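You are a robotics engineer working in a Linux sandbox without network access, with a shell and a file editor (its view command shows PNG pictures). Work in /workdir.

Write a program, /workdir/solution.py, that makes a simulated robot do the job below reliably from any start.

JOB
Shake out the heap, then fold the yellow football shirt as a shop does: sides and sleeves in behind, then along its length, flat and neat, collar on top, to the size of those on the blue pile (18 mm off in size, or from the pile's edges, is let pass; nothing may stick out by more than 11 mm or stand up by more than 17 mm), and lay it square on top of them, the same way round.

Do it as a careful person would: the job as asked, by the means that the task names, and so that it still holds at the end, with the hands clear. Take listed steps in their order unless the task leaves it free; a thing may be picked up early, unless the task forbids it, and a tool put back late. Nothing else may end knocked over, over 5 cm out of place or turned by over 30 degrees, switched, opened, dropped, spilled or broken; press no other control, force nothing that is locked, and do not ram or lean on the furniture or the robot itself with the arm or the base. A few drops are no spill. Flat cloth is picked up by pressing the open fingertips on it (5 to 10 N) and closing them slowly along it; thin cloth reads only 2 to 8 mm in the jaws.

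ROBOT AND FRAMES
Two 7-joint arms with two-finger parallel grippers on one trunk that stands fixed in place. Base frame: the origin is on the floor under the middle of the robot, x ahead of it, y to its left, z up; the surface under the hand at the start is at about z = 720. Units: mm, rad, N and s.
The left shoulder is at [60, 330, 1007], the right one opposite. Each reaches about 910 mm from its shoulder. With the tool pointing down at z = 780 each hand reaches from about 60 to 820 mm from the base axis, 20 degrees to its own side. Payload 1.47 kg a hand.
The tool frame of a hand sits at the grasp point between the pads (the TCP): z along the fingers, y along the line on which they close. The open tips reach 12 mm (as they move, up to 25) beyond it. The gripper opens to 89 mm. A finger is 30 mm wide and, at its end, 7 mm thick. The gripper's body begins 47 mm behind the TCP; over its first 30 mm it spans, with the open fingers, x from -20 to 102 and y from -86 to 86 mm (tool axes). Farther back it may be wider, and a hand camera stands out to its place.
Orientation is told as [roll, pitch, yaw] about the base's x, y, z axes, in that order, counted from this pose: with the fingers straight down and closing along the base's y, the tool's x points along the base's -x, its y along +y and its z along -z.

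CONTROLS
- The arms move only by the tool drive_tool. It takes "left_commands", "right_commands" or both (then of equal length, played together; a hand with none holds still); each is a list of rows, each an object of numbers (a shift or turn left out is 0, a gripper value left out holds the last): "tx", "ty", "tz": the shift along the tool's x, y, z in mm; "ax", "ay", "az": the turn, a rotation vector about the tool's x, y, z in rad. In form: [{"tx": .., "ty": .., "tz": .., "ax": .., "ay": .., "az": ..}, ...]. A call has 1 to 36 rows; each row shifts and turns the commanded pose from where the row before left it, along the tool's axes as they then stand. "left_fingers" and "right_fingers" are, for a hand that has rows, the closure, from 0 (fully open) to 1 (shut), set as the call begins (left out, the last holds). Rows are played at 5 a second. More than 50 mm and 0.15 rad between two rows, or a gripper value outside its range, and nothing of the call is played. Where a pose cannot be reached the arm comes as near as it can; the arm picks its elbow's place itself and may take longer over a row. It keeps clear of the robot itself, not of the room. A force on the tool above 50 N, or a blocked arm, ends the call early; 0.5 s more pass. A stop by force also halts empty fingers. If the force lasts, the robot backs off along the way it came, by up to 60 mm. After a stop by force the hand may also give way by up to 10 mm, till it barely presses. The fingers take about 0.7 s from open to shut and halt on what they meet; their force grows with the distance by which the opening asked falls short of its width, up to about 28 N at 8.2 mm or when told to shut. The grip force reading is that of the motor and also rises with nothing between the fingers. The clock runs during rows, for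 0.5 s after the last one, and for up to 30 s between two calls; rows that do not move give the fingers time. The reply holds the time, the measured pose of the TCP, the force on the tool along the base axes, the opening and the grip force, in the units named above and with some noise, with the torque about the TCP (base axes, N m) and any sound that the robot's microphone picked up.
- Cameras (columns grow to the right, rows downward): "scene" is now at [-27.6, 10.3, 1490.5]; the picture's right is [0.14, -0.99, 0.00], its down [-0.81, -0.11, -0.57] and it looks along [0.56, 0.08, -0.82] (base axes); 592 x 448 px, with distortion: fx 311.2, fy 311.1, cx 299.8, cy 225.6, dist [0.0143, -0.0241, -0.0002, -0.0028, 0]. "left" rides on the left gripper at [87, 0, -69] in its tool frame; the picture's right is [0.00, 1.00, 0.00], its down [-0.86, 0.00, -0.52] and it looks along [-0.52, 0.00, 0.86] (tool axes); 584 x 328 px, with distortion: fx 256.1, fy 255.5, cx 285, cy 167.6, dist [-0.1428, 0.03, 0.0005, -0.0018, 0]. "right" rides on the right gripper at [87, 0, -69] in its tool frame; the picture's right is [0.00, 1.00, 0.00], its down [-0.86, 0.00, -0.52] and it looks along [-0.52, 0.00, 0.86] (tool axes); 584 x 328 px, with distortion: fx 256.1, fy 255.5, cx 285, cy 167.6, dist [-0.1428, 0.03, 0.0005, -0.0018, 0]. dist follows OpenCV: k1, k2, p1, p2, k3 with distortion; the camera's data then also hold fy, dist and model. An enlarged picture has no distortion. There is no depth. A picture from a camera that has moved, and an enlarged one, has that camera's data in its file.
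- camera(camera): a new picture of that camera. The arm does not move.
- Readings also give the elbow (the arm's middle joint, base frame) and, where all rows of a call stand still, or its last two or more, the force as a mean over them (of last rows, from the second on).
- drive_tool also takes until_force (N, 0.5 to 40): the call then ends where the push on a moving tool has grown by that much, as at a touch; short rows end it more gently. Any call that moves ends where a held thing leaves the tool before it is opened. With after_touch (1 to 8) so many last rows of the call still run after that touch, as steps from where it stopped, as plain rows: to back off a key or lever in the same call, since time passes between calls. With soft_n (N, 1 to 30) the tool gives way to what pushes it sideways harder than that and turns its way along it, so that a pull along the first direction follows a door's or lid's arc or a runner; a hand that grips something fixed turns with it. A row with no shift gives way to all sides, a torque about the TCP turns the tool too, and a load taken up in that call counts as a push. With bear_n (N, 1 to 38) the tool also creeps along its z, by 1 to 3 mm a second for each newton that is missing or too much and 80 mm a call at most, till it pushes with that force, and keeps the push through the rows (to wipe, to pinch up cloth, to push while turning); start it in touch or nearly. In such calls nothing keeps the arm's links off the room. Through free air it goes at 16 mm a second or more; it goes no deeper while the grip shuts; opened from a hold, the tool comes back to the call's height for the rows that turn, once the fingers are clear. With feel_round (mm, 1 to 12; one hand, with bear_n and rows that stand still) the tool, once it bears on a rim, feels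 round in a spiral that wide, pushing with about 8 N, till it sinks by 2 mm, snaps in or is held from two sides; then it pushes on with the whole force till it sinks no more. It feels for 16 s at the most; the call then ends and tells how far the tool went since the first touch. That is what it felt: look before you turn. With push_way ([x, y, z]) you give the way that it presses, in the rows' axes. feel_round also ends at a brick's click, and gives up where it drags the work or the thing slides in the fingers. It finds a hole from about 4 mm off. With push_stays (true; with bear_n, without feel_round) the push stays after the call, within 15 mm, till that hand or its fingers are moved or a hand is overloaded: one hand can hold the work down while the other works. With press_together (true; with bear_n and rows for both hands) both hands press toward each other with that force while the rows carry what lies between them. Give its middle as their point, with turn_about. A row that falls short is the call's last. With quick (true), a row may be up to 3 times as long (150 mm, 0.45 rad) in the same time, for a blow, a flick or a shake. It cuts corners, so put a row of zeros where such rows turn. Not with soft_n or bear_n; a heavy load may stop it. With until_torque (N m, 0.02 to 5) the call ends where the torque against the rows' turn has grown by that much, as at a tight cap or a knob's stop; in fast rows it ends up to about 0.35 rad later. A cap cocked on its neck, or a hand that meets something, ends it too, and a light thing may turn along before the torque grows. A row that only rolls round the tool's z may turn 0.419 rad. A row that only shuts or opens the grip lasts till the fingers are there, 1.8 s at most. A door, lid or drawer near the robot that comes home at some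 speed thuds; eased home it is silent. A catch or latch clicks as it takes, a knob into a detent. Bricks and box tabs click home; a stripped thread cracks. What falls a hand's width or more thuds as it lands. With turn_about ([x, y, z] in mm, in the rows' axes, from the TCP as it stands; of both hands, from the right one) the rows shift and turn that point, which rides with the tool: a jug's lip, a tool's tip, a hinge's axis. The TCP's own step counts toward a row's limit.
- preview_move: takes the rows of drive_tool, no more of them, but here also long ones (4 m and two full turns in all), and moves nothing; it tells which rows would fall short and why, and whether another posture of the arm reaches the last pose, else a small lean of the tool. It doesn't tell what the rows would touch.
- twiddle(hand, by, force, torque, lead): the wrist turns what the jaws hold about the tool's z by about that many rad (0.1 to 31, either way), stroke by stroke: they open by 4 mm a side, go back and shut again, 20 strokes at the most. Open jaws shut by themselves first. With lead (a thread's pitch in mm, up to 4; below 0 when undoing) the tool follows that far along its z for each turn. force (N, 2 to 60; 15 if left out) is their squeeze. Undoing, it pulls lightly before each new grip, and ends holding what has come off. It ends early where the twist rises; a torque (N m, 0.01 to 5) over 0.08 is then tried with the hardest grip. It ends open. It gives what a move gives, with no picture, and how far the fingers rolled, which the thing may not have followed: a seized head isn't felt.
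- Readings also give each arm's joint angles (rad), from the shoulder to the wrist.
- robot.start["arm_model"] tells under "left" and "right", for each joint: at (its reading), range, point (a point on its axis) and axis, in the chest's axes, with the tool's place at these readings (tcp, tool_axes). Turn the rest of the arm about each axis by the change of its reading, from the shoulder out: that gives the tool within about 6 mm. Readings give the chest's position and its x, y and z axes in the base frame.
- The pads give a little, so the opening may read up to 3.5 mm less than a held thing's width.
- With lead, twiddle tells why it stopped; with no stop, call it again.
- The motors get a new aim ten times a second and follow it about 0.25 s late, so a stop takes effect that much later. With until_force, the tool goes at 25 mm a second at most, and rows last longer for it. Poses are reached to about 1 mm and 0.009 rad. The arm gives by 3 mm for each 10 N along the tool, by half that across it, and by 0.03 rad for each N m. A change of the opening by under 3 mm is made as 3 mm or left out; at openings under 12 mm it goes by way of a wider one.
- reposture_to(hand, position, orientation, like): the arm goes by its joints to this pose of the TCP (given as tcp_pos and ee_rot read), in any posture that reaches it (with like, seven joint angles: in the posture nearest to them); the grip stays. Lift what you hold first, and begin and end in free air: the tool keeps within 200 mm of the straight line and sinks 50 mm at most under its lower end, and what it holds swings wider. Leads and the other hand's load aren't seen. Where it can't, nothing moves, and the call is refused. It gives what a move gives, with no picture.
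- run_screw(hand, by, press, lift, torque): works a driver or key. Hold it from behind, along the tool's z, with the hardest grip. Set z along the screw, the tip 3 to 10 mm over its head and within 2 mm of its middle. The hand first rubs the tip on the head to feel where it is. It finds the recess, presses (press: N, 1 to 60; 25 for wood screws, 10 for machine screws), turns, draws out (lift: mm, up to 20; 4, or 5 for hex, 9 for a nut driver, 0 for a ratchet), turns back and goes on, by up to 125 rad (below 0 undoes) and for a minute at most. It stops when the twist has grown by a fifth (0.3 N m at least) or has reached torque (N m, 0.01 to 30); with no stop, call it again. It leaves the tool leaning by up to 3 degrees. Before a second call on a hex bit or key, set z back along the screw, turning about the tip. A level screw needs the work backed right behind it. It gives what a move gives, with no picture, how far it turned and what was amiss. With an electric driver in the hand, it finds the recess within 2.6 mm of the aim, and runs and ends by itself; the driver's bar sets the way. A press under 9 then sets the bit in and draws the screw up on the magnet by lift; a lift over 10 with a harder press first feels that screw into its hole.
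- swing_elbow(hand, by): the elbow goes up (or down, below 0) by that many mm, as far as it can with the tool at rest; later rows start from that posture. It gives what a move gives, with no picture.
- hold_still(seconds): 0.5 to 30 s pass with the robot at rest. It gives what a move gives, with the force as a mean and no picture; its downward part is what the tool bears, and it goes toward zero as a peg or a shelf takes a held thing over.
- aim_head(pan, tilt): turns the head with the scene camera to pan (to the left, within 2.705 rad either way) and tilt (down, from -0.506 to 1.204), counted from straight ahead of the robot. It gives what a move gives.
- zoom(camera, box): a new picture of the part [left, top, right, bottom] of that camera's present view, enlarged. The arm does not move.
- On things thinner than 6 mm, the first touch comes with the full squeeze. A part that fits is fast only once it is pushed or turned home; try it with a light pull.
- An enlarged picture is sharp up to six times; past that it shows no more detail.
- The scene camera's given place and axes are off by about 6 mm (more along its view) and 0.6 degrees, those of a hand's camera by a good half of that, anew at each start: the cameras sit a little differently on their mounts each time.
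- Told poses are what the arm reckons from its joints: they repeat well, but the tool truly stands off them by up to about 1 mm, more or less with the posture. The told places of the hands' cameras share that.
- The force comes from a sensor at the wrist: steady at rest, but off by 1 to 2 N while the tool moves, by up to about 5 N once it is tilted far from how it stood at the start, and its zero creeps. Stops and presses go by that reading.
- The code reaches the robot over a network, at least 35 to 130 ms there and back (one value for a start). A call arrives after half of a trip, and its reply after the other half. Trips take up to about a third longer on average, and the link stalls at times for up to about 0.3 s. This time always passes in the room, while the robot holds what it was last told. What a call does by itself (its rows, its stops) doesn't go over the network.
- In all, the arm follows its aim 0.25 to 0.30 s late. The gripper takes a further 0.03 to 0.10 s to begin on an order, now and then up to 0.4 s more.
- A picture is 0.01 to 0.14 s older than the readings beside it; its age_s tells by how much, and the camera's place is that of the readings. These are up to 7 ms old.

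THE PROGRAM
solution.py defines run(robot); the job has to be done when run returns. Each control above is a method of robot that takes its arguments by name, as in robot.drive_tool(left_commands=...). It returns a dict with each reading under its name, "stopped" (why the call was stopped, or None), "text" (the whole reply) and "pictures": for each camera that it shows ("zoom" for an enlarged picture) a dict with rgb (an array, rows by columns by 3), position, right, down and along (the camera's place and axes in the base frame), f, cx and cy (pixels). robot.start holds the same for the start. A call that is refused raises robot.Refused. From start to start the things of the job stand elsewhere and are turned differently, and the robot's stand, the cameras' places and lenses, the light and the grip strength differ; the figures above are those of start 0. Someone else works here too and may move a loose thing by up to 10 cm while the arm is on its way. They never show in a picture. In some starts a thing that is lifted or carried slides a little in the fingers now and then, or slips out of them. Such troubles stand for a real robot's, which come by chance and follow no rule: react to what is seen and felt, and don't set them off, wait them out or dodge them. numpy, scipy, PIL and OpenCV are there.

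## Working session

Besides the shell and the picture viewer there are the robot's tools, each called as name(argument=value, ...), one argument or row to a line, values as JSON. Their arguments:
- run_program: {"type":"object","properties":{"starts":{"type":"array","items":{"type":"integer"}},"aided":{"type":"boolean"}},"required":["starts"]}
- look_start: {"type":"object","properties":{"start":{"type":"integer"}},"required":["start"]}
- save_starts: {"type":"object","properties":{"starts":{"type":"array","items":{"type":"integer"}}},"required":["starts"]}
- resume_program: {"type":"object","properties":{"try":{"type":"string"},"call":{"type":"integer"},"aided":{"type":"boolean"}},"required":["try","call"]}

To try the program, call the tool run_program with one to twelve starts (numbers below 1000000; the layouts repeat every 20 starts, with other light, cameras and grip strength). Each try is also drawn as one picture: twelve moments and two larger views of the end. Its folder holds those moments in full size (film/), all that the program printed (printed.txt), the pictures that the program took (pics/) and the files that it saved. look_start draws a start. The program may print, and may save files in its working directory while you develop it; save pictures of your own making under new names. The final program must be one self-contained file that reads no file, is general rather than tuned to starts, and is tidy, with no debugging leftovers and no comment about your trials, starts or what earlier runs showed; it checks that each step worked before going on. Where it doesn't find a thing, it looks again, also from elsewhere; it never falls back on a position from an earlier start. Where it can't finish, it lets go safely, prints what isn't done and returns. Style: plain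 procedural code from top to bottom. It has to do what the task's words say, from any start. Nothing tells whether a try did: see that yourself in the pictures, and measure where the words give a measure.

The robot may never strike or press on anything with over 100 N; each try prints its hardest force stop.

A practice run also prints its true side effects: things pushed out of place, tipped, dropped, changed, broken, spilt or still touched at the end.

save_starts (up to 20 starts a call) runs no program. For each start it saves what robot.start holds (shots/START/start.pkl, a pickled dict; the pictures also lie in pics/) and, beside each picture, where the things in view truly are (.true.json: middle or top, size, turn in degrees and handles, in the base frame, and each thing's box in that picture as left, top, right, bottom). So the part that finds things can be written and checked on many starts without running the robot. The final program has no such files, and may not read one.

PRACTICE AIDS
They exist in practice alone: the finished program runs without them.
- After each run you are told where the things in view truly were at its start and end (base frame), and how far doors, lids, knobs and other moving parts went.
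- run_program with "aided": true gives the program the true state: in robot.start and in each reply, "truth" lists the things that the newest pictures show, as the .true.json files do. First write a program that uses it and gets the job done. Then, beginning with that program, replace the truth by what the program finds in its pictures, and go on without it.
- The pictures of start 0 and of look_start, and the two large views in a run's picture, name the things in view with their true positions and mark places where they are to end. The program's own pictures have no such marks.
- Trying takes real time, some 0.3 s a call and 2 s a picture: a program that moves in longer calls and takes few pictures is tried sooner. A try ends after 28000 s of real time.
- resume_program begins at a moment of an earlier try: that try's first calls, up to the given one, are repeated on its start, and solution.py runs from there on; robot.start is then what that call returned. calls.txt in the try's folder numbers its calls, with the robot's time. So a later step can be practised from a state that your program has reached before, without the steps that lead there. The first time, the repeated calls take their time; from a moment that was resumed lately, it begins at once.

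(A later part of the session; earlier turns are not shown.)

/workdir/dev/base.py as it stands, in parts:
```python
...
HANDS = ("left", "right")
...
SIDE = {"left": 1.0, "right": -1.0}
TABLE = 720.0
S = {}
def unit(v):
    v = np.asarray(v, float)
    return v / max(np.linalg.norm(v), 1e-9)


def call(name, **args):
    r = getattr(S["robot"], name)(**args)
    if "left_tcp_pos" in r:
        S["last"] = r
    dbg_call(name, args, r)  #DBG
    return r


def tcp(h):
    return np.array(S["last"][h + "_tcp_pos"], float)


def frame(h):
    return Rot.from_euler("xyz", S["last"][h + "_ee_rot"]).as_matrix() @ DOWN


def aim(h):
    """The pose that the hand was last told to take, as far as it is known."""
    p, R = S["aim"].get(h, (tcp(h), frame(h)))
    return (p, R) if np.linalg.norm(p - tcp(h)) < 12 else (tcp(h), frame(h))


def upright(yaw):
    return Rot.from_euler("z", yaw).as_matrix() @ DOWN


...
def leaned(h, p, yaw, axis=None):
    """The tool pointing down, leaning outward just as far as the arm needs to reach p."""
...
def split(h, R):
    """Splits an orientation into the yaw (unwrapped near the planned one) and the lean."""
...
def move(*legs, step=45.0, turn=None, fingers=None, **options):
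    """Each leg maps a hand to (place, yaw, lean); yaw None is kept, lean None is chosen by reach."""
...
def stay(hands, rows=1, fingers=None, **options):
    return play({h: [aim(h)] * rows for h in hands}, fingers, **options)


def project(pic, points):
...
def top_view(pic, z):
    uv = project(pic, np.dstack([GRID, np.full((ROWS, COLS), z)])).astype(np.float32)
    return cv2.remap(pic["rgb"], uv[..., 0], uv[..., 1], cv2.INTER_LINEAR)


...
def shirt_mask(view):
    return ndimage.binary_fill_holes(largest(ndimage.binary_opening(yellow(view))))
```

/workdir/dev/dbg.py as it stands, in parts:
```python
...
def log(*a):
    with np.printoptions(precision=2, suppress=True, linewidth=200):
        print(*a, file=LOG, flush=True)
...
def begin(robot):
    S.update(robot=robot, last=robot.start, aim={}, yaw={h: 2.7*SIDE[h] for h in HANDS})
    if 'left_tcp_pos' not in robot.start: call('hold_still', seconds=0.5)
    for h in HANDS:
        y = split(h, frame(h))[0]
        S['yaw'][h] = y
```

```bash
cd /workdir/dev; cat e3.py; echo ------; cat e5.py; echo -----; cat mock.py; ls ../runs; cat ../runs/008_start0/calls.txt | tail -25
```

```text
PARK={'left':([300,560,1100],-1.57),'right':([380,-230,1080],-1.57)}
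def look():
    move({'left':([tcp('left')[0],tcp('left')[1],max(tcp('left')[2],880)],)},{'left':([470,270,1330],np.pi,[0,-0.35,0]),'right':PARK['right']},step=110,fingers={'left':0})
    pic=call('camera',camera='left')['pictures']['left']
    view=top_view(pic,TABLE+4)
    return view,shirt_mask(view)
def jaw_yaw(h,d):
    yaw=np.arctan2(d[1],d[0])-np.pi/2
    return SIDE[h]*((SIDE[h]*yaw-0.5)%np.pi+0.5)
def pinch(spots,closure=0.55):
    up={h:([*p,max(tcp(h)[2]-200,860)],jaw_yaw(h,d)) for h,(p,d) in spots.items()}
    lean={h:split(h,leaned(h,np.array([*p,750.]),jaw_yaw(h,d),unit(d)))[1] for h,(p,d) in spots.items()}
    move(up,{h:([*p,800],None,lean[h]) for h,(p,d) in spots.items()},step=110,fingers={h:closure for h in spots})
    move({h:([*p,754],None,lean[h]) for h,(p,d) in spots.items()})
    stay(spots,4,bear_n=6)
    stay(spots,2,{h:1 for h in spots},bear_n=6)
def tip(mask,d):
    P=GRID[mask]; k=P@d
    t=P[k>k.max()-3].mean(0)
    near=P[np.linalg.norm(P-t,axis=1)<50]
    inward=unit(near.mean(0)-t)
    return t,inward
def lay(h):
    p=tcp(h)
    move({h:([p[0],p[1],900],)},{h:([450,90,1250],)},{h:([450,90,1420],)},step=90)
    move({h:([450,90,1330],)},{h:([450,560,790],)},step=60)
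def release(hands):
    stay(hands,1,{h:0.4 for h in hands})
    move({h:(tcp(h)+[0,0,120],) for h in hands},step=60)
def run(robot):
    begin(robot)
    view,mask=look()
    P=GRID[mask]; c=P.mean(0)
    t,inw=tip(mask,unit(P[np.argmax(np.linalg.norm(P-c,axis=1))]-c))
    dbg_save('heap',view,mask,[t])
    pinch({'left':(t+inw*15,inw)})
    lay('left'); release(['left'])
    view,mask=look()
    t,inw=tip(mask,np.array([0,-1.])); dbg_save('lay1',view,mask,[t])
    pinch({'left':(t+inw*15,inw)})
    lay('left'); release(['left'])
    view,mask=look()
    t,inw=tip(mask,np.array([0,-1.])); u,inu=tip(mask,np.array([0,1.])); dbg_save('lay2',view,mask,[t,u])
    pinch({'right':(t+inw*15,inw),'left':(u+inu*15,inu)})
    w=np.linalg.norm(tcp('left')-tcp('right'))
    both=lambda x,z,w:{'left':([x,250+w/2,z],),'right':([x,250-w/2,z],)}
    move({h:(tcp(h)+[0,0,150],) for h in HANDS},both(500,1250,w),step=60)
    for k in range(12):
        w+=20
        move(both(500,1250,w))
        f=S['last']['right_ft_force'][1]-S['last']['left_ft_force'][1]
        log('w',w,f)
        if f>5: break
    call('aim_head',pan=0.42,tilt=0.7)
    call('camera',camera='scene')
    w-=20
    move(both(300,1200,w),both(700,790,w),step=60)
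    release(HANDS)
    view,mask=look(); dbg_save('fling',view,mask)
------
def run(robot):
    begin(robot)
    if hasattr(robot,'preview_move'):
      for x,y in ((300,330),(280,330),(260,330),(240,330),(220,330),(240,400)):
        p,R=aim('left'); rows=[]
        for q,Q in ((np.array([400,y,900.]),upright(np.pi/2)),(np.array([x,y,800.]),upright(np.pi/2)),(np.array([x,y,747.]),upright(np.pi/2))):
            rows.append(dict(zip(("tx", "ty", "tz", "ax", "ay", "az"), map(float, (*(R.T @ (q - p)), *Rot.from_matrix(R.T @ Q).as_rotvec()))))); p,R=q,Q
        log(x,y,robot.preview_move(left_commands=rows)['text'][:300])
    B=np.array([272.,352]); D=np.array([322.,8])
    pinch({'right':(D,np.array([1.,0])),'left':(B,np.array([1.0,0.0]))},0.65)
    w=370
    def P(x,z,a=0.0,y=170):
        d=np.array([-np.sin(a),np.cos(a),0])*w/2
        return {h:(np.array([x,y,z])+SIDE[h]*d,SIDE[h]*np.pi/2+a) for h in HANDS}
    move({h:(tcp(h)+[30,0,100],) for h in HANDS},P(480,1290),step=60)
    move(P(480,1200),P(480,1200),P(480,1290),P(480,1290),P(480,1200),P(480,1200),P(480,1290),step=100)
    call('aim_head',pan=0.3,tilt=0.75)
    call('camera',camera='scene')
    a=-0.25
    move(P(260,1290,a,150),P(260,1230,a,150),P(660,800,a,150),P(695,760,a,150),step=45)
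    release(HANDS)
    view,mask=look(); dbg_save('flat',view,mask)
    call('zoom',camera='left',box=[130,20,440,260])
-----
"""Kinematic stand-in for the robot: checks row limits and joint limits, renders a flat picture of the table."""
import sys, os, copy, pickle, importlib.util
import numpy as np, cv2
from PIL import Image
from scipy.spatial.transform import Rotation as Rot
import kin
class Refused(Exception): pass
def jac(h,q):
    m=kin.D['arm_model'][h]; R=np.eye(3); t=np.zeros(3); P=[];A=[]
    for i in range(7):
        p=np.array(m['point'][i]); a=np.array(m['axis'][i]); a=a/np.linalg.norm(a)
        P.append(R@p+t); A.append(R@a)
        Q=kin.rotm(a,q[i]-m['at'][i]); t=t+R@(p-Q@p); R=R@Q
    e=R@np.array(m['tcp'])+t
    J=np.array([np.r_[np.cross(a,e-p),200*a] for p,a in zip(P,A)]).T
    E=Rot.from_matrix(R@np.array(m['tool_axes']).T).as_matrix()
    return e+[0,0,1007],E,J,np.array(P)+[0,0,1007]
class Robot:
    Refused=Refused
    def __init__(s,start,tex):
        s.start=pickle.load(open(f'/workdir/shots/{start}/start.pkl','rb'))
        s.q={h:np.array(s.start[h+'_joint angles']) for h in ('left','right')}
        s.cmd={h:jac(h,s.q[h])[:2] for h in s.q}; s.open={h:88.8 for h in s.q}; s.t=0; s.tex=tex; s.k=0; s.n=0
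        s.head=s.start['head pan, tilt']
    def read(s,text=''):
        r={'time':s.t,'stopped':None,'text':text,'pictures':{},'head pan, tilt':s.head}
        for h in s.q:
            p,R,_,P=jac(h,s.q[h])
            r[h+'_tcp_pos']=np.round(p,1).tolist(); r[h+'_ee_rot']=np.round(Rot.from_matrix(R@kin.DOWN).as_euler('xyz'),3).tolist()
            r[h+'_ft_force']=[0,0,0.];r[h+'_mean force']=[0,0,0.]; r[h+'_opening']=s.open[h]; r[h+'_gripper_force']=0.
            r[h+'_joint angles']=np.round(s.q[h],2).tolist(); r[h+'_elbow']=np.round(P[3]).tolist()
        return r
    def solve(s,h,p,R):
        q=s.q[h].copy(); rg=np.array(kin.D['arm_model'][h]['range'])
        for it in range(25):
            e,E,J,P=jac(h,q); err=np.r_[p-e,200*Rot.from_matrix(R@E.T).as_rotvec()]
            if np.linalg.norm(err)<0.2: break
            q=np.clip(q+J.T@np.linalg.solve(J@J.T+20*np.eye(6),err),rg[:,0],rg[:,1])
        dq=np.abs(q-s.q[h]).max(); s.q[h]=q
        msg=''
        if np.linalg.norm(err)>3: msg+=f' {h} SHORT {np.linalg.norm(err):.0f} at {np.round(p)} q {np.round(q,2)}'
        if h=='right' and P[2:,1].min()<-480: msg+=f' right arm near WALL {np.round(P[2:,1].min())}'
        if dq>0.6: msg+=f' {h} FAST joint {dq:.2f} at {np.round(p)}'
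        return msg
    def drive_tool(s,quick=False,**a):
        s.n+=1; n=0; out=''
        for h in s.q:
            rows=a.get(h+'_commands')
            if not rows: continue
            n=len(rows); assert n<=36
            if h+'_fingers' in a:
                assert 0<=a[h+'_fingers']<=1
                s.open[h]=max(4.0,88.8*(1-a[h+'_fingers']))
            p,R=s.cmd[h]; first=''
            for r in rows:
                t=np.array([r.get(k,0) for k in('tx','ty','tz')]); w=np.array([r.get(k,0) for k in('ax','ay','az')])
                k=3 if quick else 1
                if np.linalg.norm(t)>50*k or np.linalg.norm(w)>0.15*k: raise Refused(f'row too long {t} {w}')
                p=p+R@t; R=R@Rot.from_rotvec(w).as_matrix()
                m=s.solve(h,p,R); first=first or m
            out+=first
            s.cmd[h]=jac(h,s.q[h])[:2] if first else (p,R)
        s.t+=0.2*n+0.6
        if out: print('call',s.n,out)
        r=s.read()
        if 'bear_n' in a:
            for h in s.q: r[h+'_ft_force']=[0,0,a['bear_n']]
        return r
    def reposture_to(s,hand,position,orientation,like=None):
        s.n+=1; R=Rot.from_euler('xyz',orientation).as_matrix()@kin.DOWN
        q,e=kin.ik(hand,np.array(position,float),R,np.array(like if like is not None else s.q[hand]))
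        if e>2: raise Refused('unreachable')
        s.q[hand]=q; s.cmd[hand]=jac(hand,q)[:2]; s.t+=2
        return s.read()
    def hold_still(s,seconds): s.n+=1; s.t+=seconds; return s.read()
    def swing_elbow(s,hand,by): s.n+=1; return s.read()
    def aim_head(s,pan,tilt): s.n+=1; s.t+=1; return s.read()
    def picture(s,camera):
        pic=dict(s.start['pictures'][camera]); H,W=pic['rgb'].shape[:2]
        if camera!='scene':
            p,R=jac(camera,s.q[camera])[:2]
            pic.update(position=p+R@[87,0,-69],right=R@[0,1,0],down=R@[-.856,0,-.517],along=R@[-.517,0,.856])
        pic['dist']=np.zeros(5)
        return pic,H,W
    def render(s,pic,H,W):
        v,u=np.mgrid[:H,:W]
        d=pic['along']+((u-pic['cx'])/pic['f'])[...,None]*pic['right']+((v-pic['cy'])/pic.get('fy',pic['f']))[...,None]*pic['down']
        P=pic['position']+d*((724-pic['position'][2])/np.minimum(d[...,2],-1e-3))[...,None]
        tex=s.tex[min(max(s.k-1,0),len(s.tex)-1)]; c=2.0*400/tex.shape[0]
        pic['rgb']=cv2.remap(tex,((720-P[...,1])/c).astype(np.float32),((900-P[...,0])/c).astype(np.float32),cv2.INTER_LINEAR,borderValue=(150,150,150))
        return pic
    def camera(s,camera):
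        s.n+=1; s.k+=1
        return {'stopped':None,'text':'taken','pictures':{camera:s.render(*s.picture(camera))}}
    def zoom(s,camera,box):
        s.n+=1; pic,H,W=s.picture(camera); l,t,r,b=box
        assert 0<=l<r<=W and 0<=t<b<=H,box
        k=min(W/(r-l),H/(b-t))
        pic.update(f=pic['f']*k,cx=(pic['cx']-(l+r)/2)*k+W/2,cy=(pic['cy']-(t+b)/2)*k+H/2); pic.pop('fy'); pic.pop('dist')
        return {'stopped':None,'text':'taken','pictures':{'zoom':s.render(pic,H,W)}}
if __name__=='__main__':
    tex=[np.array(Image.open(f).convert('RGB')) for f in sys.argv[2:]]
    os.system('rm -rf /tmp/mock; mkdir -p /tmp/mock'); os.chdir('/tmp/mock')
    spec=importlib.util.spec_from_file_location('sol','/workdir/solution.py'); m=importlib.util.module_from_spec(spec); spec.loader.exec_module(m)
    r=Robot(int(sys.argv[1]),tex); m.run(r); print('done',r.n,'calls',round(r.t),'s')
002_start1
003_start0
004_start0
004_start1
004_start3
004_start5
005_start0
005_start1
005_start11
005_start2
005_start3
005_start4
005_start5
005_start6
006_start0
006_start1
006_start11
006_start2
006_start3
006_start4
006_start5
006_start6
007_start0
008_start0
50 105.3 s drive_tool
51 107.4 s drive_tool
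52 108.6 s drive_tool
53 110.5 s drive_tool
54 112.9 s drive_tool
55 113.0 s preview_move
56 113.1 s preview_move
57 113.2 s preview_move
58 113.3 s preview_move
59 113.4 s preview_move
60 113.5 s preview_move
61 116.4 s drive_tool
62 117.7 s drive_tool
63 119.0 s drive_tool
64 124.8 s drive_tool
65 128.4 s drive_tool
66 130.5 s drive_tool
67 131.7 s aim_head
68 131.8 s camera
69 138.2 s drive_tool
70 139.4 s drive_tool
71 140.7 s drive_tool
72 144.0 s drive_tool
73 144.1 s camera
74 144.7 s zoom
```

```bash
cd /workdir; ls runs/008_start0 runs/008_start0/pics runs/006_start0 start0/pics; cat shots/0/pics/000_scene.true.json | head -80; cat dev/util.py
```

```text
runs/006_start0:
calls.txt
film
film.png
log.txt
m01_heap.png
m02_lay1.png
m03_lay2.png
m04_fling.png
pics
printed.txt
solution.py
v01_heap.png
v02_lay1.png
v03_lay2.png
v04_fling.png

runs/008_start0:
calls.txt
film
film.png
log.txt
m01_flat.png
pics
printed.txt
solution.py
v01_flat.png

runs/008_start0/pics:
091_scene.json
091_scene.png
097_left.json
097_left.png
098_zoom.json
098_zoom.png

start0/pics:
000_left.json
000_left.png
000_right.json
000_right.png
000_scene.json
000_scene.png
{"time_s": 0.0, "things": [{"name": "yellow football shirt", "centre": [451.0, 50.0, 755.0], "corners": [[560.0, -18.0, 724.0], [480.0, 150.0, 726.0], [353.0, 116.0, 730.0], [413.0, -35.0, 730.0]], "top_z": 848.0, "own_corners": [[532.0, 45.0, 722.0], [456.0, 27.0, 721.0], [434.0, 148.0, 721.0], [512.0, -23.0, 723.0]], "lies_open": 0.17, "neck": [360.0, 103.0, 721.0], "box": [271, 207, 342, 268]}, {"name": "folded blue shirt", "centre": [477.0, -218.0, 751.0], "size": [215.0, 244.0, 21.0], "yaw": -115.0, "tilt": 0, "foot_top_z": [741.0, 761.0], "box": [359, 200, 450, 283]}, {"name": "folded blue shirt", "centre": [471.0, -220.0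, 730.0], "size": [215.0, 244.0, 21.0], "yaw": -118.0, "tilt": 0, "foot_top_z": [718.0, 742.0], "box": [358, 236, 450, 290]}]}import numpy as np, cv2, json, pickle
from PIL import Image
def project(pic, P):
    d = np.asarray(P, float) - pic['position']
    z = d @ pic['along']
    x = d @ pic['right'] / z; y = d @ pic['down'] / z
    if pic.get('dist') is not None:
        k1,k2,p1,p2,k3 = pic['dist']
        r2 = x*x+y*y
        k = 1+k1*r2+k2*r2*r2+k3*r2**3
        x,y = x*k+2*p1*x*y+p2*(r2+2*x*x), y*k+p1*(r2+2*y*y)+2*p2*x*y
    return np.stack([pic['f']*x+pic['cx'], pic.get('fy',pic['f'])*y+pic['cy']],-1)
def ortho(pic, z=720, x0=100,x1=1050,y0=-750,y1=850,s=1.6):
    xs=np.arange(x1,x0,-s); ys=np.arange(y1,y0,-s)
    X,Y=np.meshgrid(xs,ys,indexing='ij')
    uv=project(pic,np.stack([X,Y,np.full_like(X,z)],-1)).astype(np.float32)
    return cv2.remap(pic['rgb'],uv[...,0],uv[...,1],cv2.INTER_CUBIC)
def grid(im,x0=100,x1=1050,y0=-750,y1=850,s=1.6,step=100):
    im=im.copy()
    for x in range(int(np.ceil(x0/step))*step,int(x1),step):
        r=int((x1-x)/s); cv2.line(im,(0,r),(8,r),(255,0,0),1); cv2.putText(im,str(x),(10,r+4),0,0.35,(255,0,0),1)
        for y in range(int(np.ceil(y0/step))*step,int(y1),step):
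            c=int((y1-y)/s); cv2.drawMarker(im,(c,r),(255,0,0),cv2.MARKER_CROSS,5,1)
    for y in range(int(np.ceil(y0/step))*step,int(y1),step):
        c=int((y1-y)/s); cv2.putText(im,str(y),(c-10,10),0,0.35,(255,0,0),1)
    return im
def load(path):
    path=path[:-4] if path.endswith('.png') else path
    p=json.load(open(path+'.json'))
    p={k:(np.array(v) if isinstance(v,list) else v) for k,v in p.items()}
    p['rgb']=np.array(Image.open(path+'.png').convert('RGB'))
    return p
```

View /workdir/start0/pics/000_scene.png

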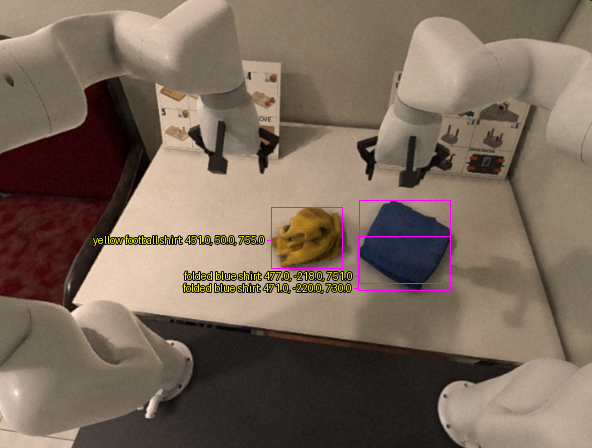

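View /workdir/runs/008_start0/m01_flat.png

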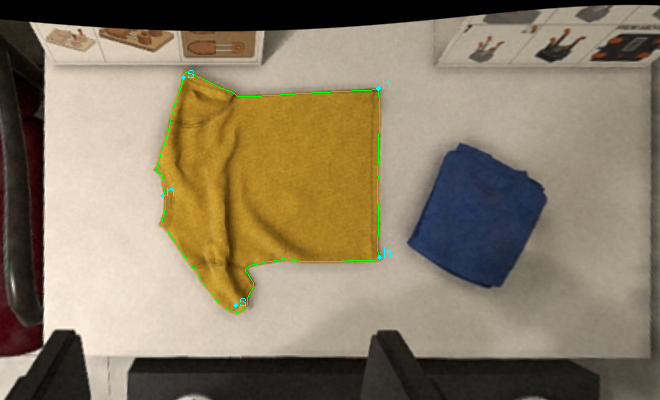

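View /workdir/runs/008_start0/pics/098_zoom.png

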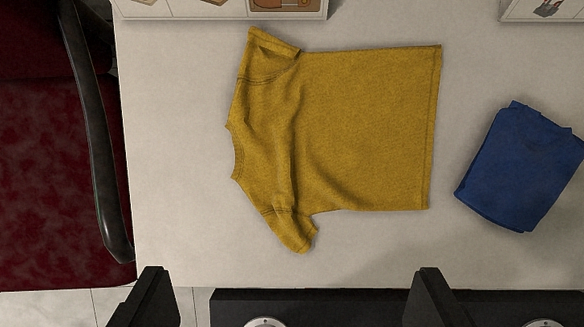

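```bash
cd /workdir; cat runs/008_start0/log.txt | cut -c1-260 | tail -50; cat runs/008_start0/printed.txt | tail -20
```

```text
300 330 every row is in reach
280 330 every row is in reach
260 330 every row is in reach
240 330 every row is in reach
220 330 left hand would fall short: row 3 (row 3: joint 2, 4 at its end (1 is at the shoulder); short by 54.0 mm and 0.0 rad; another posture of the arm reaches the last pose)
240 400 every row is in reach
  #1 t=116.4 r=158 drive_tool {'right_commands': 10, 'right_fingers': 0.65, 'left_commands': 10, 'left_fingers': 0.65, 'quick': True} 
        l [273.5, 351.7, 799.7] [-0.003, 0.527, 1.56] F [0.2, -1.1, -0.9] o 31.2 q [0.408, -0.616, -1.112, 2.974, -0.141, 0.775, -2.0] e [-58.9, 433.2, 1259.9]
        r [321.6, 7.8, 800.4] [0.0, -0.005, -1.567] F [-0.2, -0.3, -0.3] o 31.6 q [0.478, 0.171, 0.428, 2.395, -0.131, 0.6, -0.564] e [136.0, -265.9, 1288.1]
  #2 t=117.7 r=161 drive_tool {'right_commands': 2, 'left_commands': 2} 
        l [275.0, 352.9, 751.2] [-0.005, 0.52, 1.566] F [0.5, -1.6, 3.7] o 31.2 q [0.775, -0.433, -1.461, 2.978, -0.016, 0.529, -2.166] e [12.0, 450.0, 1274.9]
        r [321.0, 7.4, 751.5] [0.0, -0.005, -1.567] F [0.0, 0.0, -0.3] o 31.6 q [0.517, 0.309, 0.372, 2.402, -0.255, 0.468, -0.475] e [168.9, -246.1, 1271.0]
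  #3 t=119.0 r=167 drive_tool {'right_commands': 3, 'left_commands': 3, 'bear_n': 6} 
        l [275.3, 352.6, 751.0] [-0.003, 0.518, 1.567] F [-1.0, -0.4, 8.5] o 31.6 q [0.782, -0.429, -1.463, 2.978, -0.012, 0.525, -2.164] e [14.1, 449.0, 1276.0]
        r [322.9, 8.1, 746.8] [0.007, -0.004, -1.569] F [0.2, -1.2, 6.4] o 32.1 q [0.527, 0.325, 0.356, 2.398, -0.276, 0.45, -0.456] e [171.9, -243.8, 1269.0]
  #4 t=124.8 r=194 drive_tool {'right_commands': 2, 'right_fingers': 1.0, 'left_commands': 2, 'left_fingers': 1.0, 'bear_n': 6} 
        l [275.5, 351.9, 750.9] [-0.004, 0.524, 1.567] F [-0.9, -0.8, 9.1] o 3.6 q [0.789, -0.433, -1.471, 2.976, -0.009, 0.525, -2.166] e [14.0, 450.1, 1274.8]
        r [323.0, 8.4, 747.2] [0.005, -0.003, -1.571] F [0.5, -0.8, 5.2] o 3.2 q [0.525, 0.325, 0.36, 2.395, -0.272, 0.456, -0.459] e [171.9, -243.8, 1269.0]
  #5 t=128.4 r=210 drive_tool {'left_commands': 10, 'right_commands': 10, 'quick': True} 
        l [478.6, 353.1, 1287.8] [-0.1, -0.011, 1.571] F [0.0, -1.0, -0.5] o 3.6 q [0.452, -0.012, -0.496, 1.108, -0.014, 1.944, -1.62] e [109.1, 334.0, 1301.0]
        r [480.8, -15.5, 1284.8] [0.288, 0.213, -1.539] F [-0.1, 0.9, -1.0] o 2.8 q [0.333, 0.086, 0.342, 1.124, -0.035, 1.581, -0.909] e [124.9, -289.0, 1295.1]
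  #6 t=130.5 r=219 drive_tool {'left_commands': 7, 'right_commands': 7, 'quick': True} 
        l [479.1, 353.7, 1286.5] [-0.101, -0.007, 1.571] F [1.0, -0.6, -1.9] o 3.6 q [0.415, -0.019, -0.457, 1.119, -0.012, 1.937, -1.618] e [108.0, 334.1, 1301.1]
        r [481.7, -14.4, 1282.8] [0.279, 0.21, -1.541] F [1.3, 1.7, -2.2] o 2.8 q [0.325, 0.094, 0.354, 1.115, -0.038, 1.59, -0.908] e [127.3, -287.9, 1294.0]
  #7 t=131.7 r=224 aim_head {'pan': 0.3, 'tilt': 0.75} 
  #8 camera {'camera': 'scene'}
        truth [[484.0, -19.0, 1273.0], [505.0, -37.0, 936.0], [501.0, 259.0, 781.0], [473.0, 379.0, 1272.0]] neck [481.0, 403.0, 1011.0] open 0.1 top 1280.0
  #9 t=138.2 r=254 drive_tool {'left_commands': 24, 'right_commands': 24} 
        l [739.9, 328.9, 757.9] [-0.002, -0.005, 1.323] F [-0.6, -0.8, 0.1] o 3.6 q [0.237, 1.03, -0.394, 1.143, 0.386, 1.035, -1.995] e [333.2, 285.0, 1115.9]
        r [648.4, -30.0, 754.7] [-0.004, -0.002, -1.822] F [0.2, 1.2, -0.1] o 2.8 q [0.326, 0.929, 0.213, 1.292, -0.209, 0.948, -0.74] e [307.8, -234.1, 1142.0]
  #10 t=139.4 r=259 drive_tool {'left_commands': 1, 'left_fingers': 0.4, 'right_commands': 1, 'right_fingers': 0.4} 
        l [739.8, 329.3, 757.8] [0.0, -0.005, 1.323] F [-0.1, 0.0, -0.3] o 52.8 q [0.237, 1.03, -0.394, 1.143, 0.386, 1.037, -1.995] e [333.2, 285.0, 1115.9]
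        r [648.3, -30.3, 754.4] [-0.004, -0.002, -1.822] F [-0.1, 0.0, -0.4] o 53.6 q [0.326, 0.929, 0.213, 1.293, -0.209, 0.946, -0.74] e [307.8, -234.1, 1142.0]
  #11 t=140.7 r=265 drive_tool {'left_commands': 2, 'right_commands': 2, 'quick': True} 
        l [739.5, 328.4, 875.4] [-0.021, -0.009, 1.321] F [0.0, -0.1, -0.1] o 52.8 q [0.265, 0.869, -0.459, 1.098, 0.365, 1.225, -1.984] e [310.7, 286.0, 1160.0]
        r [647.5, -31.7, 869.4] [-0.002, -0.002, -1.822] F [-0.3, -0.4, 0.0] o 53.6 q [0.316, 0.768, 0.239, 1.23, -0.18, 1.164, -0.759] e [285.0, -244.2, 1182.0]
  #12 t=144.0 r=269 drive_tool {'left_commands': 9, 'left_fingers': 0.0, 'right_commands': 9, 'quick': True} 
        l [469.5, 267.6, 1327.4] [-0.004, 0.351, 3.142] F [0.6, 0.4, -0.1] o 88.8 q [0.801, -0.229, -0.445, 1.278, -0.223, 1.735, 0.276] e [62.0, 360.0, 1303.1]
        r [381.4, -230.7, 1076.7] [-0.002, -0.001, -1.573] F [-0.1, -0.1, -0.3] o 53.6 q [0.084, -0.489, 0.164, 2.18, 0.077, 1.447, -1.349] e [-31.9, -328.8, 1290.1]
  #13 camera {'camera': 'left'}
        truth [[724.0, -37.0, 729.0], [385.0, -39.0, 724.0], [289.0, 249.0, 721.0], [745.0, 353.0, 739.0]] neck [509.0, 396.0, 722.0] open 0.87 top 749.0
saved 1 flat
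  #14 zoom {'camera': 'left', 'box': [130, 20, 440, 260]}
        truth [[724.0, -37.0, 729.0], [385.0, -39.0, 724.0], [289.0, 249.0, 721.0], [745.0, 353.0, 739.0]] neck [509.0, 396.0, 722.0] open 0.87 top 749.0
```

```bash
cd /workdir/dev; cat > prim.py <<'EOF'
PARK={'left':([300,560,1100],-1.57),'right':([380,-230,1080],-1.57)}
TIP=747.0
def shot(tag, z=724, box=(120,10,470,260), pts=(), polys=()):
    pic=call('zoom',camera='left',box=list(box))['pictures']['zoom']
    view=top_view(pic,z); mask=shirt_mask(view)
    dbg_fine(tag,pic,z,pts,polys)
    return view,mask
def look(tag='look',z=724,**k):
    move({h:([tcp(h)[0],tcp(h)[1],max(tcp(h)[2],860)],) for h in HANDS},{'left':([470,270,1330],np.pi,[0,-0.35,0]),'right':PARK['right']},step=110)
    stay(['left'],1,{'left':0})
    return shot(tag,z,**k)
def jaw_yaw(h,d):
    yaw=np.arctan2(d[1],d[0])-np.pi/2
    return SIDE[h]*((SIDE[h]*yaw-0.5)%np.pi+0.5)
def at_tip(h,p,yaw,lean=None,axis=None):
    """Goal for a hand whose shut fingertips are to be at p."""
    p=np.array(p,float)
    if lean is None: lean=split(h,leaned(h,p+[0,0,25],yaw,axis))[1]
    z=Rot.from_rotvec(lean).apply([0,0,-1.0])
    return (p-26*z,yaw,lean)
def pinch(spots,closure=0.65,z=TABLE,force=6):
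    goal={h:at_tip(h,[*p,z+6],jaw_yaw(h,d),axis=unit(d)) for h,(p,d) in spots.items()}
    up=lambda k:{h:(g[0]+[0,0,k],*g[1:]) for h,g in goal.items()}
    move(up(130),up(50),step=110,fingers={h:closure for h in spots})
    move(goal)
    stay(spots,3,bear_n=force)
    stay(spots,2,{h:1 for h in spots},bear_n=force)
def tips(h):
    return tcp(h)+26*frame(h)[:,2]
def release(hands,closure=0.7):
    stay(hands,1,{h:closure for h in hands})
    move({h:(tcp(h)-80*frame(h)[:,2],None,split(h,frame(h))[1]) for h in hands},step=40)
EOF
cat >> dbg.py <<'EOF'

def dbg_fine(tag,pic,z,pts=(),polys=(),x1=830,x0=170,y1=620,y0=-200):
    S['k'] = S.get('k', 0) + 1
    X,Y=np.meshgrid(np.arange(x1,x0,-1.0),np.arange(y1,y0,-1.0),indexing='ij')
    uv=project(pic,np.dstack([X,Y,np.full_like(X,z)])).astype(np.float32)
    im=cv2.remap(pic['rgb'],uv[...,0],uv[...,1],cv2.INTER_CUBIC)
    Image.fromarray(top_view(pic,z)).save('v%02d_%s.png' % (S['k'], tag))
    px=lambda p:(int(round(y1-p[1])),int(round(x1-p[0])))
    for x in range(200,x1,100):
        cv2.putText(im,str(x),(2,x1-x+4),0,0.4,(255,0,0),1)
        for y in range(-500,y1,100):
            cv2.drawMarker(im,px((x,y)),(255,0,0),cv2.MARKER_CROSS,5,1); cv2.putText(im,str(y),(y1-y-10,10),0,0.4,(255,0,0),1)
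    for poly in polys: cv2.polylines(im,[np.array([px(p) for p in poly],np.int32)],True,(255,0,255),1)
    for p in pts: cv2.drawMarker(im,px(p),(0,0,255),cv2.MARKER_TILTED_CROSS,8,2)
    if 'truth' in S:
        for nm, p in zip(('h', 'h', 's', 's', 'n'), S['truth']['own_corners'] + [S['truth']['neck']]):
            cv2.circle(im, px(p), 2, (0, 255, 255), -1); cv2.putText(im, nm, px(p), 0, 0.5, (0, 255, 255), 1)
    Image.fromarray(im).save('m%02d_%s.png' % (S['k'], tag))
    log('saved', S['k'], tag)
EOF
cat > e6.py <<'EOF'
def run(robot):
    begin(robot)
    shot('a')
    pinch({'left':(np.array([297.,250]),np.array([1.,0.5]))})
    y=S['yaw']['left']
    move({'left':at_tip('left',[290,270,750],y)},{'left':at_tip('left',[285,325,740],y)},{'left':at_tip('left',[285,325,726],y)},step=20)
    release(['left'])
    look('b')
EOF
cat base.py dbg.py prim.py e6.py > ../solution.py; python3 mock.py 0 ../runs/008_start0/v01_flat.png
```

```text
done 11 calls 12 s
```

resume_program(
  try="008_start0",
  call=72,
  aided=true,
)

```text
start 0: the program ran to its end; ended at 165 s after 11 calls; force stops 0; side effects: none; picture: runs/009_start0/film.png
truly, at the start (base frame, mm): yellow football shirt middle [451.0, 50.0, 755.0], its own corners (two of the hem, then the upper outer ends) [[532.0, 45.0, 722.0], [456.0, 27.0, 721.0], [434.0, 148.0, 721.0], [512.0, -23.0, 723.0]], the middle of its top edge [360.0, 103.0, 721.0], 17% lying open; folded blue shirt middle [477.0, -218.0, 751.0], turned -115.0 degrees; folded blue shirt middle [471.0, -220.0, 730.0], turned -118.0 degrees
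truly, at the end (base frame, mm): yellow football shirt middle [515.0, 219.0, 725.0], its own corners (two of the hem, then the upper outer ends) [[684.0, -31.0, 729.0], [349.0, -17.0, 724.0], [274.0, 322.0, 727.0], [737.0, 349.0, 739.0]], the middle of its top edge [511.0, 416.0, 722.0], 87% lying open; folded blue shirt middle [477.0, -218.0, 751.0], turned -115.0 degrees; folded blue shirt middle [471.0, -220.0, 730.0], turned -118.0 degrees
```

View /workdir/runs/009_start0/m02_b.png

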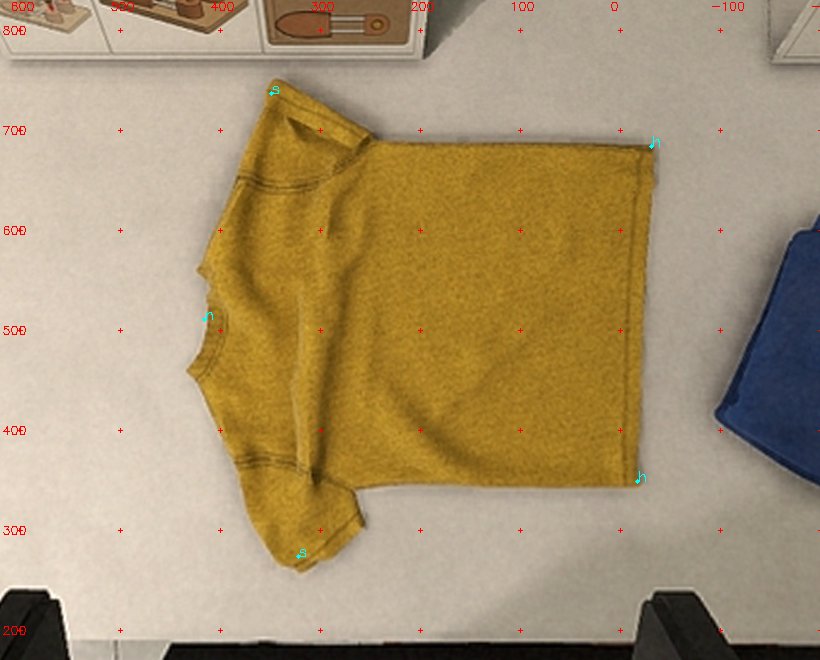

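```bash
cd /workdir/dev; cat >> prim.py <<'EOF'
def preview(*legs):
    args={}
    for h in legs[0]:
        p,R=aim(h); rows=[]
        for leg in legs:
            q,yaw,lean=(*leg[h],None)[:3]; q=np.array(q,float)
            Q=leaned(h,q,yaw) if lean is None else Rot.from_rotvec(lean).as_matrix()@upright(yaw)
            rows.append(dict(zip(("tx", "ty", "tz", "ax", "ay", "az"), map(float, (*(R.T @ (q - p)), *Rot.from_matrix(R.T @ Q).as_rotvec()))))); p,R=q,Q
        args[h+'_commands']=rows
    if hasattr(S['robot'],'preview_move'): return S['robot'].preview_move(**args)['text'][:500]
EOF
cat > e7.py <<'EOF'
def run(robot):
    begin(robot)
    d=np.array([0,1.])
    pinch({'left':(np.array([668.,-20]),d),'right':(np.array([365.,-7]),d)})
    w=303
    yl,yr=S['yaw']['left'],S['yaw']['right']
    def P(y,z,x=505):
        return {'left':([x+w/2,y,z],yl),'right':([x-w/2,y,z],yr)}
    move(P(30,900),P(150,1270),step=60)
    best=200
    for y in (250,300,350,400,440):
        t=preview(P(y,1270),P(y,1220),P(-30,760)); log(y,t)
        if t and 'every row' in t: best=y
    move(P(150,1180),P(150,1180),P(150,1270),P(150,1270),P(150,1180),P(150,1180),P(150,1270),step=100)
    call('aim_head',pan=0.3,tilt=0.75)
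    call('camera',camera='scene')
    move(P(best,1270),P(best,1220),P(best-430,800),P(best-465,755),step=45)
    release(HANDS)
    look('b')
EOF
cat base.py dbg.py prim.py e7.py > ../solution.py; python3 mock.py 0 ../runs/008_start0/v01_flat.png; tail -4 ../runs/009_start0/calls.txt
```

```text
call 9  left FAST joint 1.08 at [ 656. -261.  761.]
call 12  left SHORT 47 at [101. 340. 994.] q [ 2.53  1.36  2.85  2.77  3.05 -1.48  2.54]
done 14 calls 23 s
80 160.9 s drive_tool
81 163.7 s drive_tool
82 164.9 s drive_tool
83 165.0 s zoom
```

resume_program(
  try="009_start0",
  call=82,
  aided=true,
)

```text
start 0: the program ran to its end; ended at 195 s after 19 calls; force stops 0; side effects: none; picture: runs/010_start0/film.png
truly, at the start (base frame, mm): yellow football shirt middle [451.0, 50.0, 755.0], its own corners (two of the hem, then the upper outer ends) [[532.0, 45.0, 722.0], [456.0, 27.0, 721.0], [434.0, 148.0, 721.0], [512.0, -23.0, 723.0]], the middle of its top edge [360.0, 103.0, 721.0], 17% lying open; folded blue shirt middle [477.0, -218.0, 751.0], turned -115.0 degrees; folded blue shirt middle [471.0, -220.0, 730.0], turned -118.0 degrees
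truly, at the end (base frame, mm): yellow football shirt middle [503.0, 209.0, 725.0], its own corners (two of the hem, then the upper outer ends) [[673.0, -38.0, 728.0], [341.0, -38.0, 725.0], [344.0, 313.0, 726.0], [727.0, 341.0, 737.0]], the middle of its top edge [492.0, 425.0, 722.0], 90% lying open; folded blue shirt middle [477.0, -218.0, 751.0], turned -115.0 degrees; folded blue shirt middle [471.0, -220.0, 730.0], turned -118.0 degrees
```

View /workdir/runs/010_start0/m01_b.png

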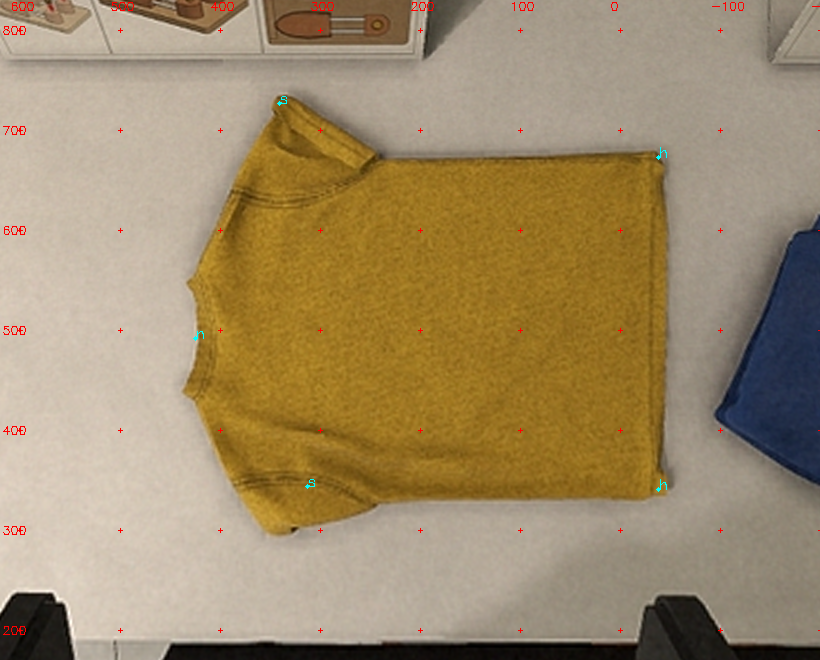

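View /workdir/runs/010_start0/film.png

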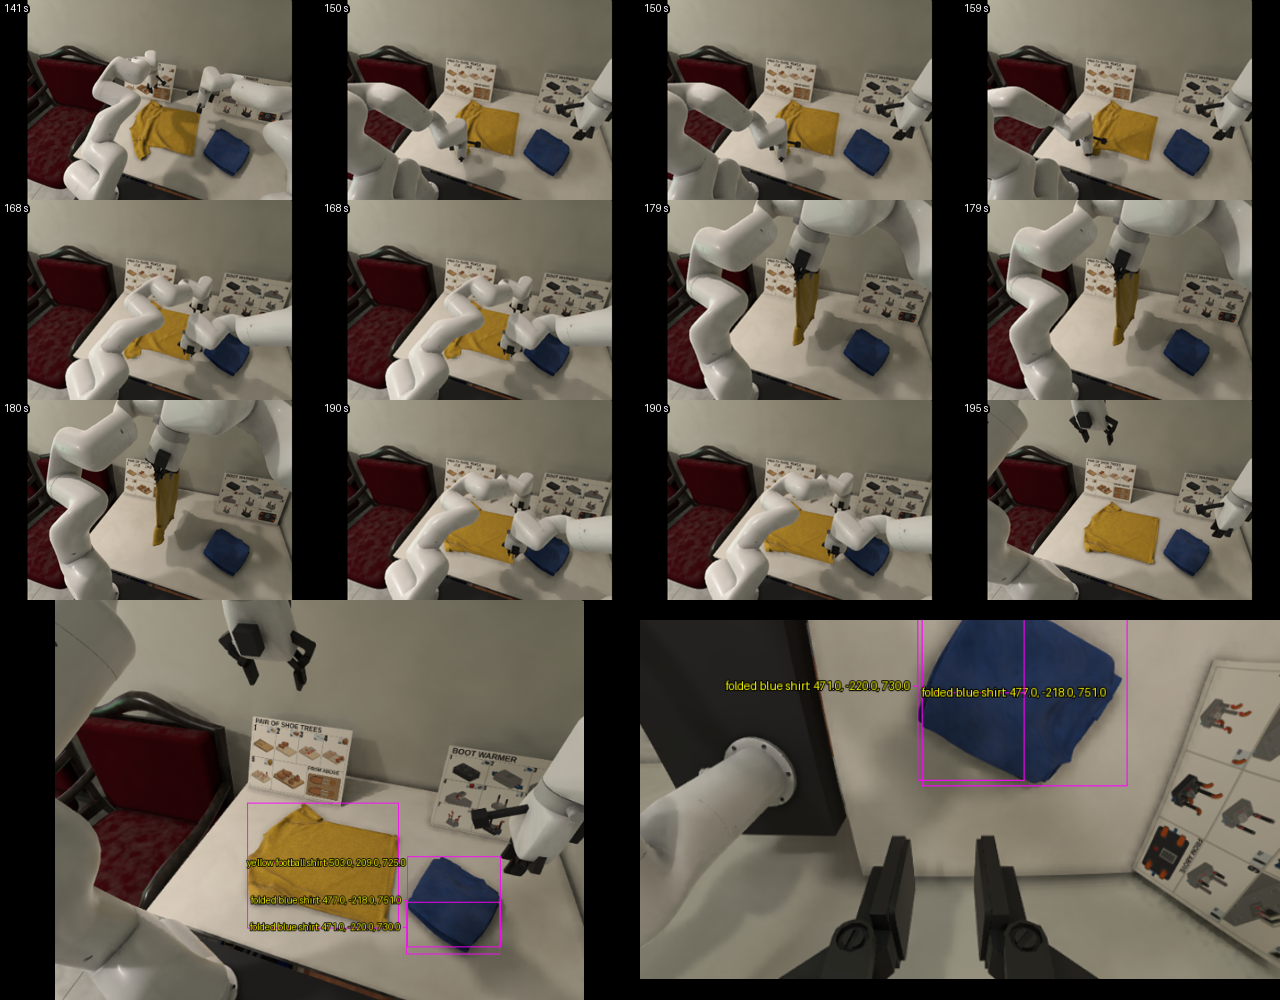

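```bash
cd /workdir; cat runs/010_start0/log.txt | cut -c1-330 | tail -42
```

```text
        l [666.9, -20.9, 804.0] [0.0, 0.057, 3.136] F [0.1, 0.0, -0.2] o 30.8 q [0.642, 0.979, -0.194, 1.059, 0.15, 1.065, 0.461] e [284.1, 175.3, 1127.9]
        r [363.1, -5.8, 803.1] [-0.003, -0.002, -3.136] F [0.0, 0.0, -0.4] o 30.8 q [0.035, 0.267, 0.775, 2.33, -0.307, 0.641, 1.037] e [172.2, -289.0, 1279.8]
  #2 t=169.7 r=63 drive_tool {'left_commands': 2, 'right_commands': 2} 
        l [666.3, -20.1, 751.5] [0.0, 0.057, 3.136] F [0.0, -0.1, 0.1] o 30.8 q [0.637, 1.054, -0.182, 1.079, 0.155, 0.972, 0.461] e [290.9, 170.8, 1106.9]
        r [362.4, -5.4, 752.6] [-0.003, -0.002, -3.136] F [0.1, -0.2, -0.2] o 30.8 q [0.14, 0.408, 0.644, 2.327, -0.48, 0.531, 1.161] e [209.0, -277.0, 1259.2]
  #3 t=171.0 r=67 drive_tool {'left_commands': 3, 'right_commands': 3, 'bear_n': 6} 
        l [667.1, -20.8, 747.4] [0.0, 0.061, 3.137] F [-1.5, 0.1, 6.3] o 31.2 q [0.635, 1.066, -0.182, 1.07, 0.155, 0.967, 0.461] e [292.0, 170.1, 1103.1]
        r [362.9, -4.8, 747.0] [-0.007, 0.0, -3.135] F [-0.4, -0.5, 3.7] o 30.8 q [0.154, 0.424, 0.627, 2.325, -0.501, 0.517, 1.175] e [212.9, -275.0, 1256.0]
  #4 t=172.4 r=73 drive_tool {'left_commands': 2, 'left_fingers': 1.0, 'right_commands': 2, 'right_fingers': 1.0, 'bear_n': 6} 
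        l [667.9, -19.9, 747.3] [0.0, 0.065, 3.136] F [0.0, 1.1, 5.8] o 3.2 q [0.637, 1.063, -0.183, 1.077, 0.154, 0.96, 0.461] e [292.2, 170.3, 1104.1]
        r [363.7, -4.0, 747.1] [-0.009, 0.004, -3.133] F [-0.1, -0.1, 5.7] o 2.8 q [0.155, 0.426, 0.625, 2.323, -0.504, 0.513, 1.175] e [212.9, -275.0, 1256.0]
  #5 t=175.4 r=86 drive_tool {'left_commands': 10, 'right_commands': 10, 'quick': True} 
        l [657.1, 150.3, 1265.5] [0.169, 0.509, -3.093] F [0.8, 0.2, -0.5] o 3.2 q [0.48, 0.241, -0.244, 1.086, 0.077, 1.286, 0.26] e [172.0, 285.9, 1279.0]
        r [356.1, 150.4, 1265.8] [-0.324, 0.192, 3.107] F [0.6, -0.2, -1.2] o 2.8 q [0.316, 0.253, 0.927, 1.073, -0.262, 1.536, 1.152] e [146.0, -258.0, 1283.0]
250 every row is in reach
300 every row is in reach
350 every row is in reach
400 every row is in reach
440 every row is in reach
  #6 t=179.2 r=104 drive_tool {'left_commands': 7, 'right_commands': 7, 'quick': True} 
        l [658.0, 149.6, 1264.2] [0.168, 0.511, -3.094] F [0.5, 0.2, -0.2] o 3.2 q [0.405, 0.239, -0.143, 1.089, 0.04, 1.281, 0.278] e [173.0, 290.0, 1279.0]
        r [357.2, 151.3, 1265.4] [-0.319, 0.188, 3.108] F [0.4, 0.2, -0.9] o 2.8 q [0.33, 0.267, 0.927, 1.054, -0.276, 1.55, 1.154] e [148.9, -254.9, 1281.0]
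  #7 t=180.3 r=109 aim_head {'pan': 0.3, 'tilt': 0.75} 
  #8 camera {'camera': 'scene'}
        truth [[682.0, 146.0, 1256.0], [351.0, 157.0, 1243.0], [350.0, 140.0, 866.0], [713.0, 185.0, 870.0]] neck [509.0, 150.0, 788.0] open 0.11 top 1262.0
  #9 t=187.6 r=143 drive_tool {'left_commands': 26, 'right_commands': 26} 
        l [654.6, -25.3, 751.2] [0.011, 0.011, -3.14] F [0.0, 0.1, -0.5] o 3.2 q [0.52, 1.047, 0.03, 1.068, -0.026, 1.012, 0.552] e [302.1, 188.9, 1107.9]
        r [352.0, -26.8, 751.9] [0.004, -0.005, -3.141] F [0.0, 0.0, -0.3] o 2.4 q [-0.042, 0.405, 0.794, 2.396, -0.581, 0.536, 1.223] e [211.0, -299.1, 1262.0]
  #10 t=188.8 r=146 drive_tool {'left_commands': 1, 'left_fingers': 0.7, 'right_commands': 1, 'right_fingers': 0.7} 
        l [654.6, -25.4, 751.2] [0.011, 0.011, -3.14] F [0.0, 0.0, -0.4] o 26.5 q [0.52, 1.047, 0.03, 1.066, -0.026, 1.012, 0.552] e [302.1, 188.9, 1107.9]
        r [352.0, -26.8, 751.9] [0.004, -0.005, -3.141] F [-0.1, -0.1, -0.4] o 26.5 q [-0.042, 0.405, 0.794, 2.395, -0.581, 0.536, 1.223] e [211.0, -299.1, 1262.0]
  #11 t=190.0 r=150 drive_tool {'left_commands': 2, 'right_commands': 2} 
        l [652.5, -25.1, 827.9] [0.014, 0.006, -3.138] F [-0.2, -0.2, -0.2] o 26.5 q [0.518, 0.934, 0.033, 1.045, -0.019, 1.148, 0.55] e [291.1, 195.9, 1139.0]
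        r [352.1, -27.2, 828.8] [0.003, -0.011, -3.14] F [-0.2, -0.1, -0.4] o 26.5 q [-0.314, 0.159, 1.114, 2.393, -0.216, 0.698, 0.962] e [139.8, -307.1, 1292.9]
  #12 t=192.9 r=152 drive_tool {'left_commands': 7, 'right_commands': 7, 'quick': True} 
        l [469.9, 269.3, 1327.0] [0.002, 0.34, -3.14] F [0.6, 0.4, 0.0] o 26.5 q [0.326, -0.192, -0.11, 1.269, -0.093, 1.728, 0.188] e [58.1, 337.2, 1305.0]
        r [380.0, -230.7, 1077.0] [-0.005, -0.005, -1.573] F [0.0, 0.1, -0.3] o 26.5 q [-0.028, -0.499, 0.25, 2.176, 0.117, 1.457, -1.391] e [-35.0, -313.8, 1289.1]
  #13 t=194.4 r=152 drive_tool {'left_commands': 1, 'left_fingers': 0.0} 
        l [470.0, 269.3, 1327.0] [0.002, 0.34, -3.14] F [0.6, 0.4, 0.1] o 88.3 q [0.326, -0.192, -0.11, 1.269, -0.093, 1.728, 0.188] e [58.1, 337.2, 1305.0]
  #14 zoom {'camera': 'left', 'box': [120, 10, 470, 260]}
        truth [[673.0, -38.0, 728.0], [341.0, -38.0, 725.0], [344.0, 313.0, 726.0], [727.0, 341.0, 737.0]] neck [492.0, 425.0, 722.0] open 0.9 top 753.0
saved 1 b
```

```bash
cd /workdir/dev; cat >> prim.py <<'EOF'
def fold_over(grips,o,n,lift=0.8,end=18,step=14,tilt=0.5):
    """Carries the pinched points across the line through o with normal n (pointing to the side they go to)."""
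    legs=[]
    start={h:tips(h) for h in grips}
    lean0={h:split(h,frame(h))[1] for h in grips}
    hinge=np.array([n[1],-n[0],0.])
    for a in np.linspace(0,np.pi,9)[1:]:
        leg={}
        for h in grips:
            r=(o-start[h][:2])@n
            p=np.r_[start[h][:2]+n*r*(1-np.cos(a)),TABLE+lift*r*np.sin(a)+end*a/np.pi]
            leg[h]=at_tip(h,p,S['yaw'][h],lean0[h]*(1-a/np.pi)-hinge*tilt*a/np.pi)
        legs.append(leg)
    move(*legs,step=step*2)
EOF
cat > e8.py <<'EOF'
def run(robot):
    begin(robot)
    O=np.array([507.,-42]); a=unit([-0.032,1]); b=np.array([a[1],-a[0]])
    pinch({'left':(np.array([310.,335]),b),'right':(O-b*155+a*18,b)})
    fold_over(HANDS,O-b*103,b)
    release(HANDS)
    look('near')
    pinch({'left':(np.array([718.,335]),b),'right':(O+b*155+a*18,b)})
    fold_over(HANDS,O+b*103,-b)
    release(HANDS)
    look('far')
EOF
cat base.py dbg.py prim.py e8.py > ../solution.py; python3 mock.py 0 ../runs/008_start0/v01_flat.png; tail -2 ../runs/010_start0/calls.txt
```

```text
call 15  left FAST joint 0.63 at [476. 327. 796.]
call 17  left FAST joint 1.46 at [427. 326. 831.]
call 18  left SHORT 9 at [427. 326. 845.] q [ 0.32  0.12 -0.33  2.25 -3.05 -0.53  1.56] left FAST joint 2.00 at [427. 326. 845.]
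done 20 calls 28 s
100 194.4 s drive_tool
101 194.5 s zoom
```

```bash
cd /workdir/dev; sed -i 's/step=14,tilt=0.5/step=14,tilt=0.0/' prim.py; cat base.py dbg.py prim.py e8.py > ../solution.py; python3 mock.py 0 ../runs/008_start0/v01_flat.png
```

```text
done 20 calls 28 s
```

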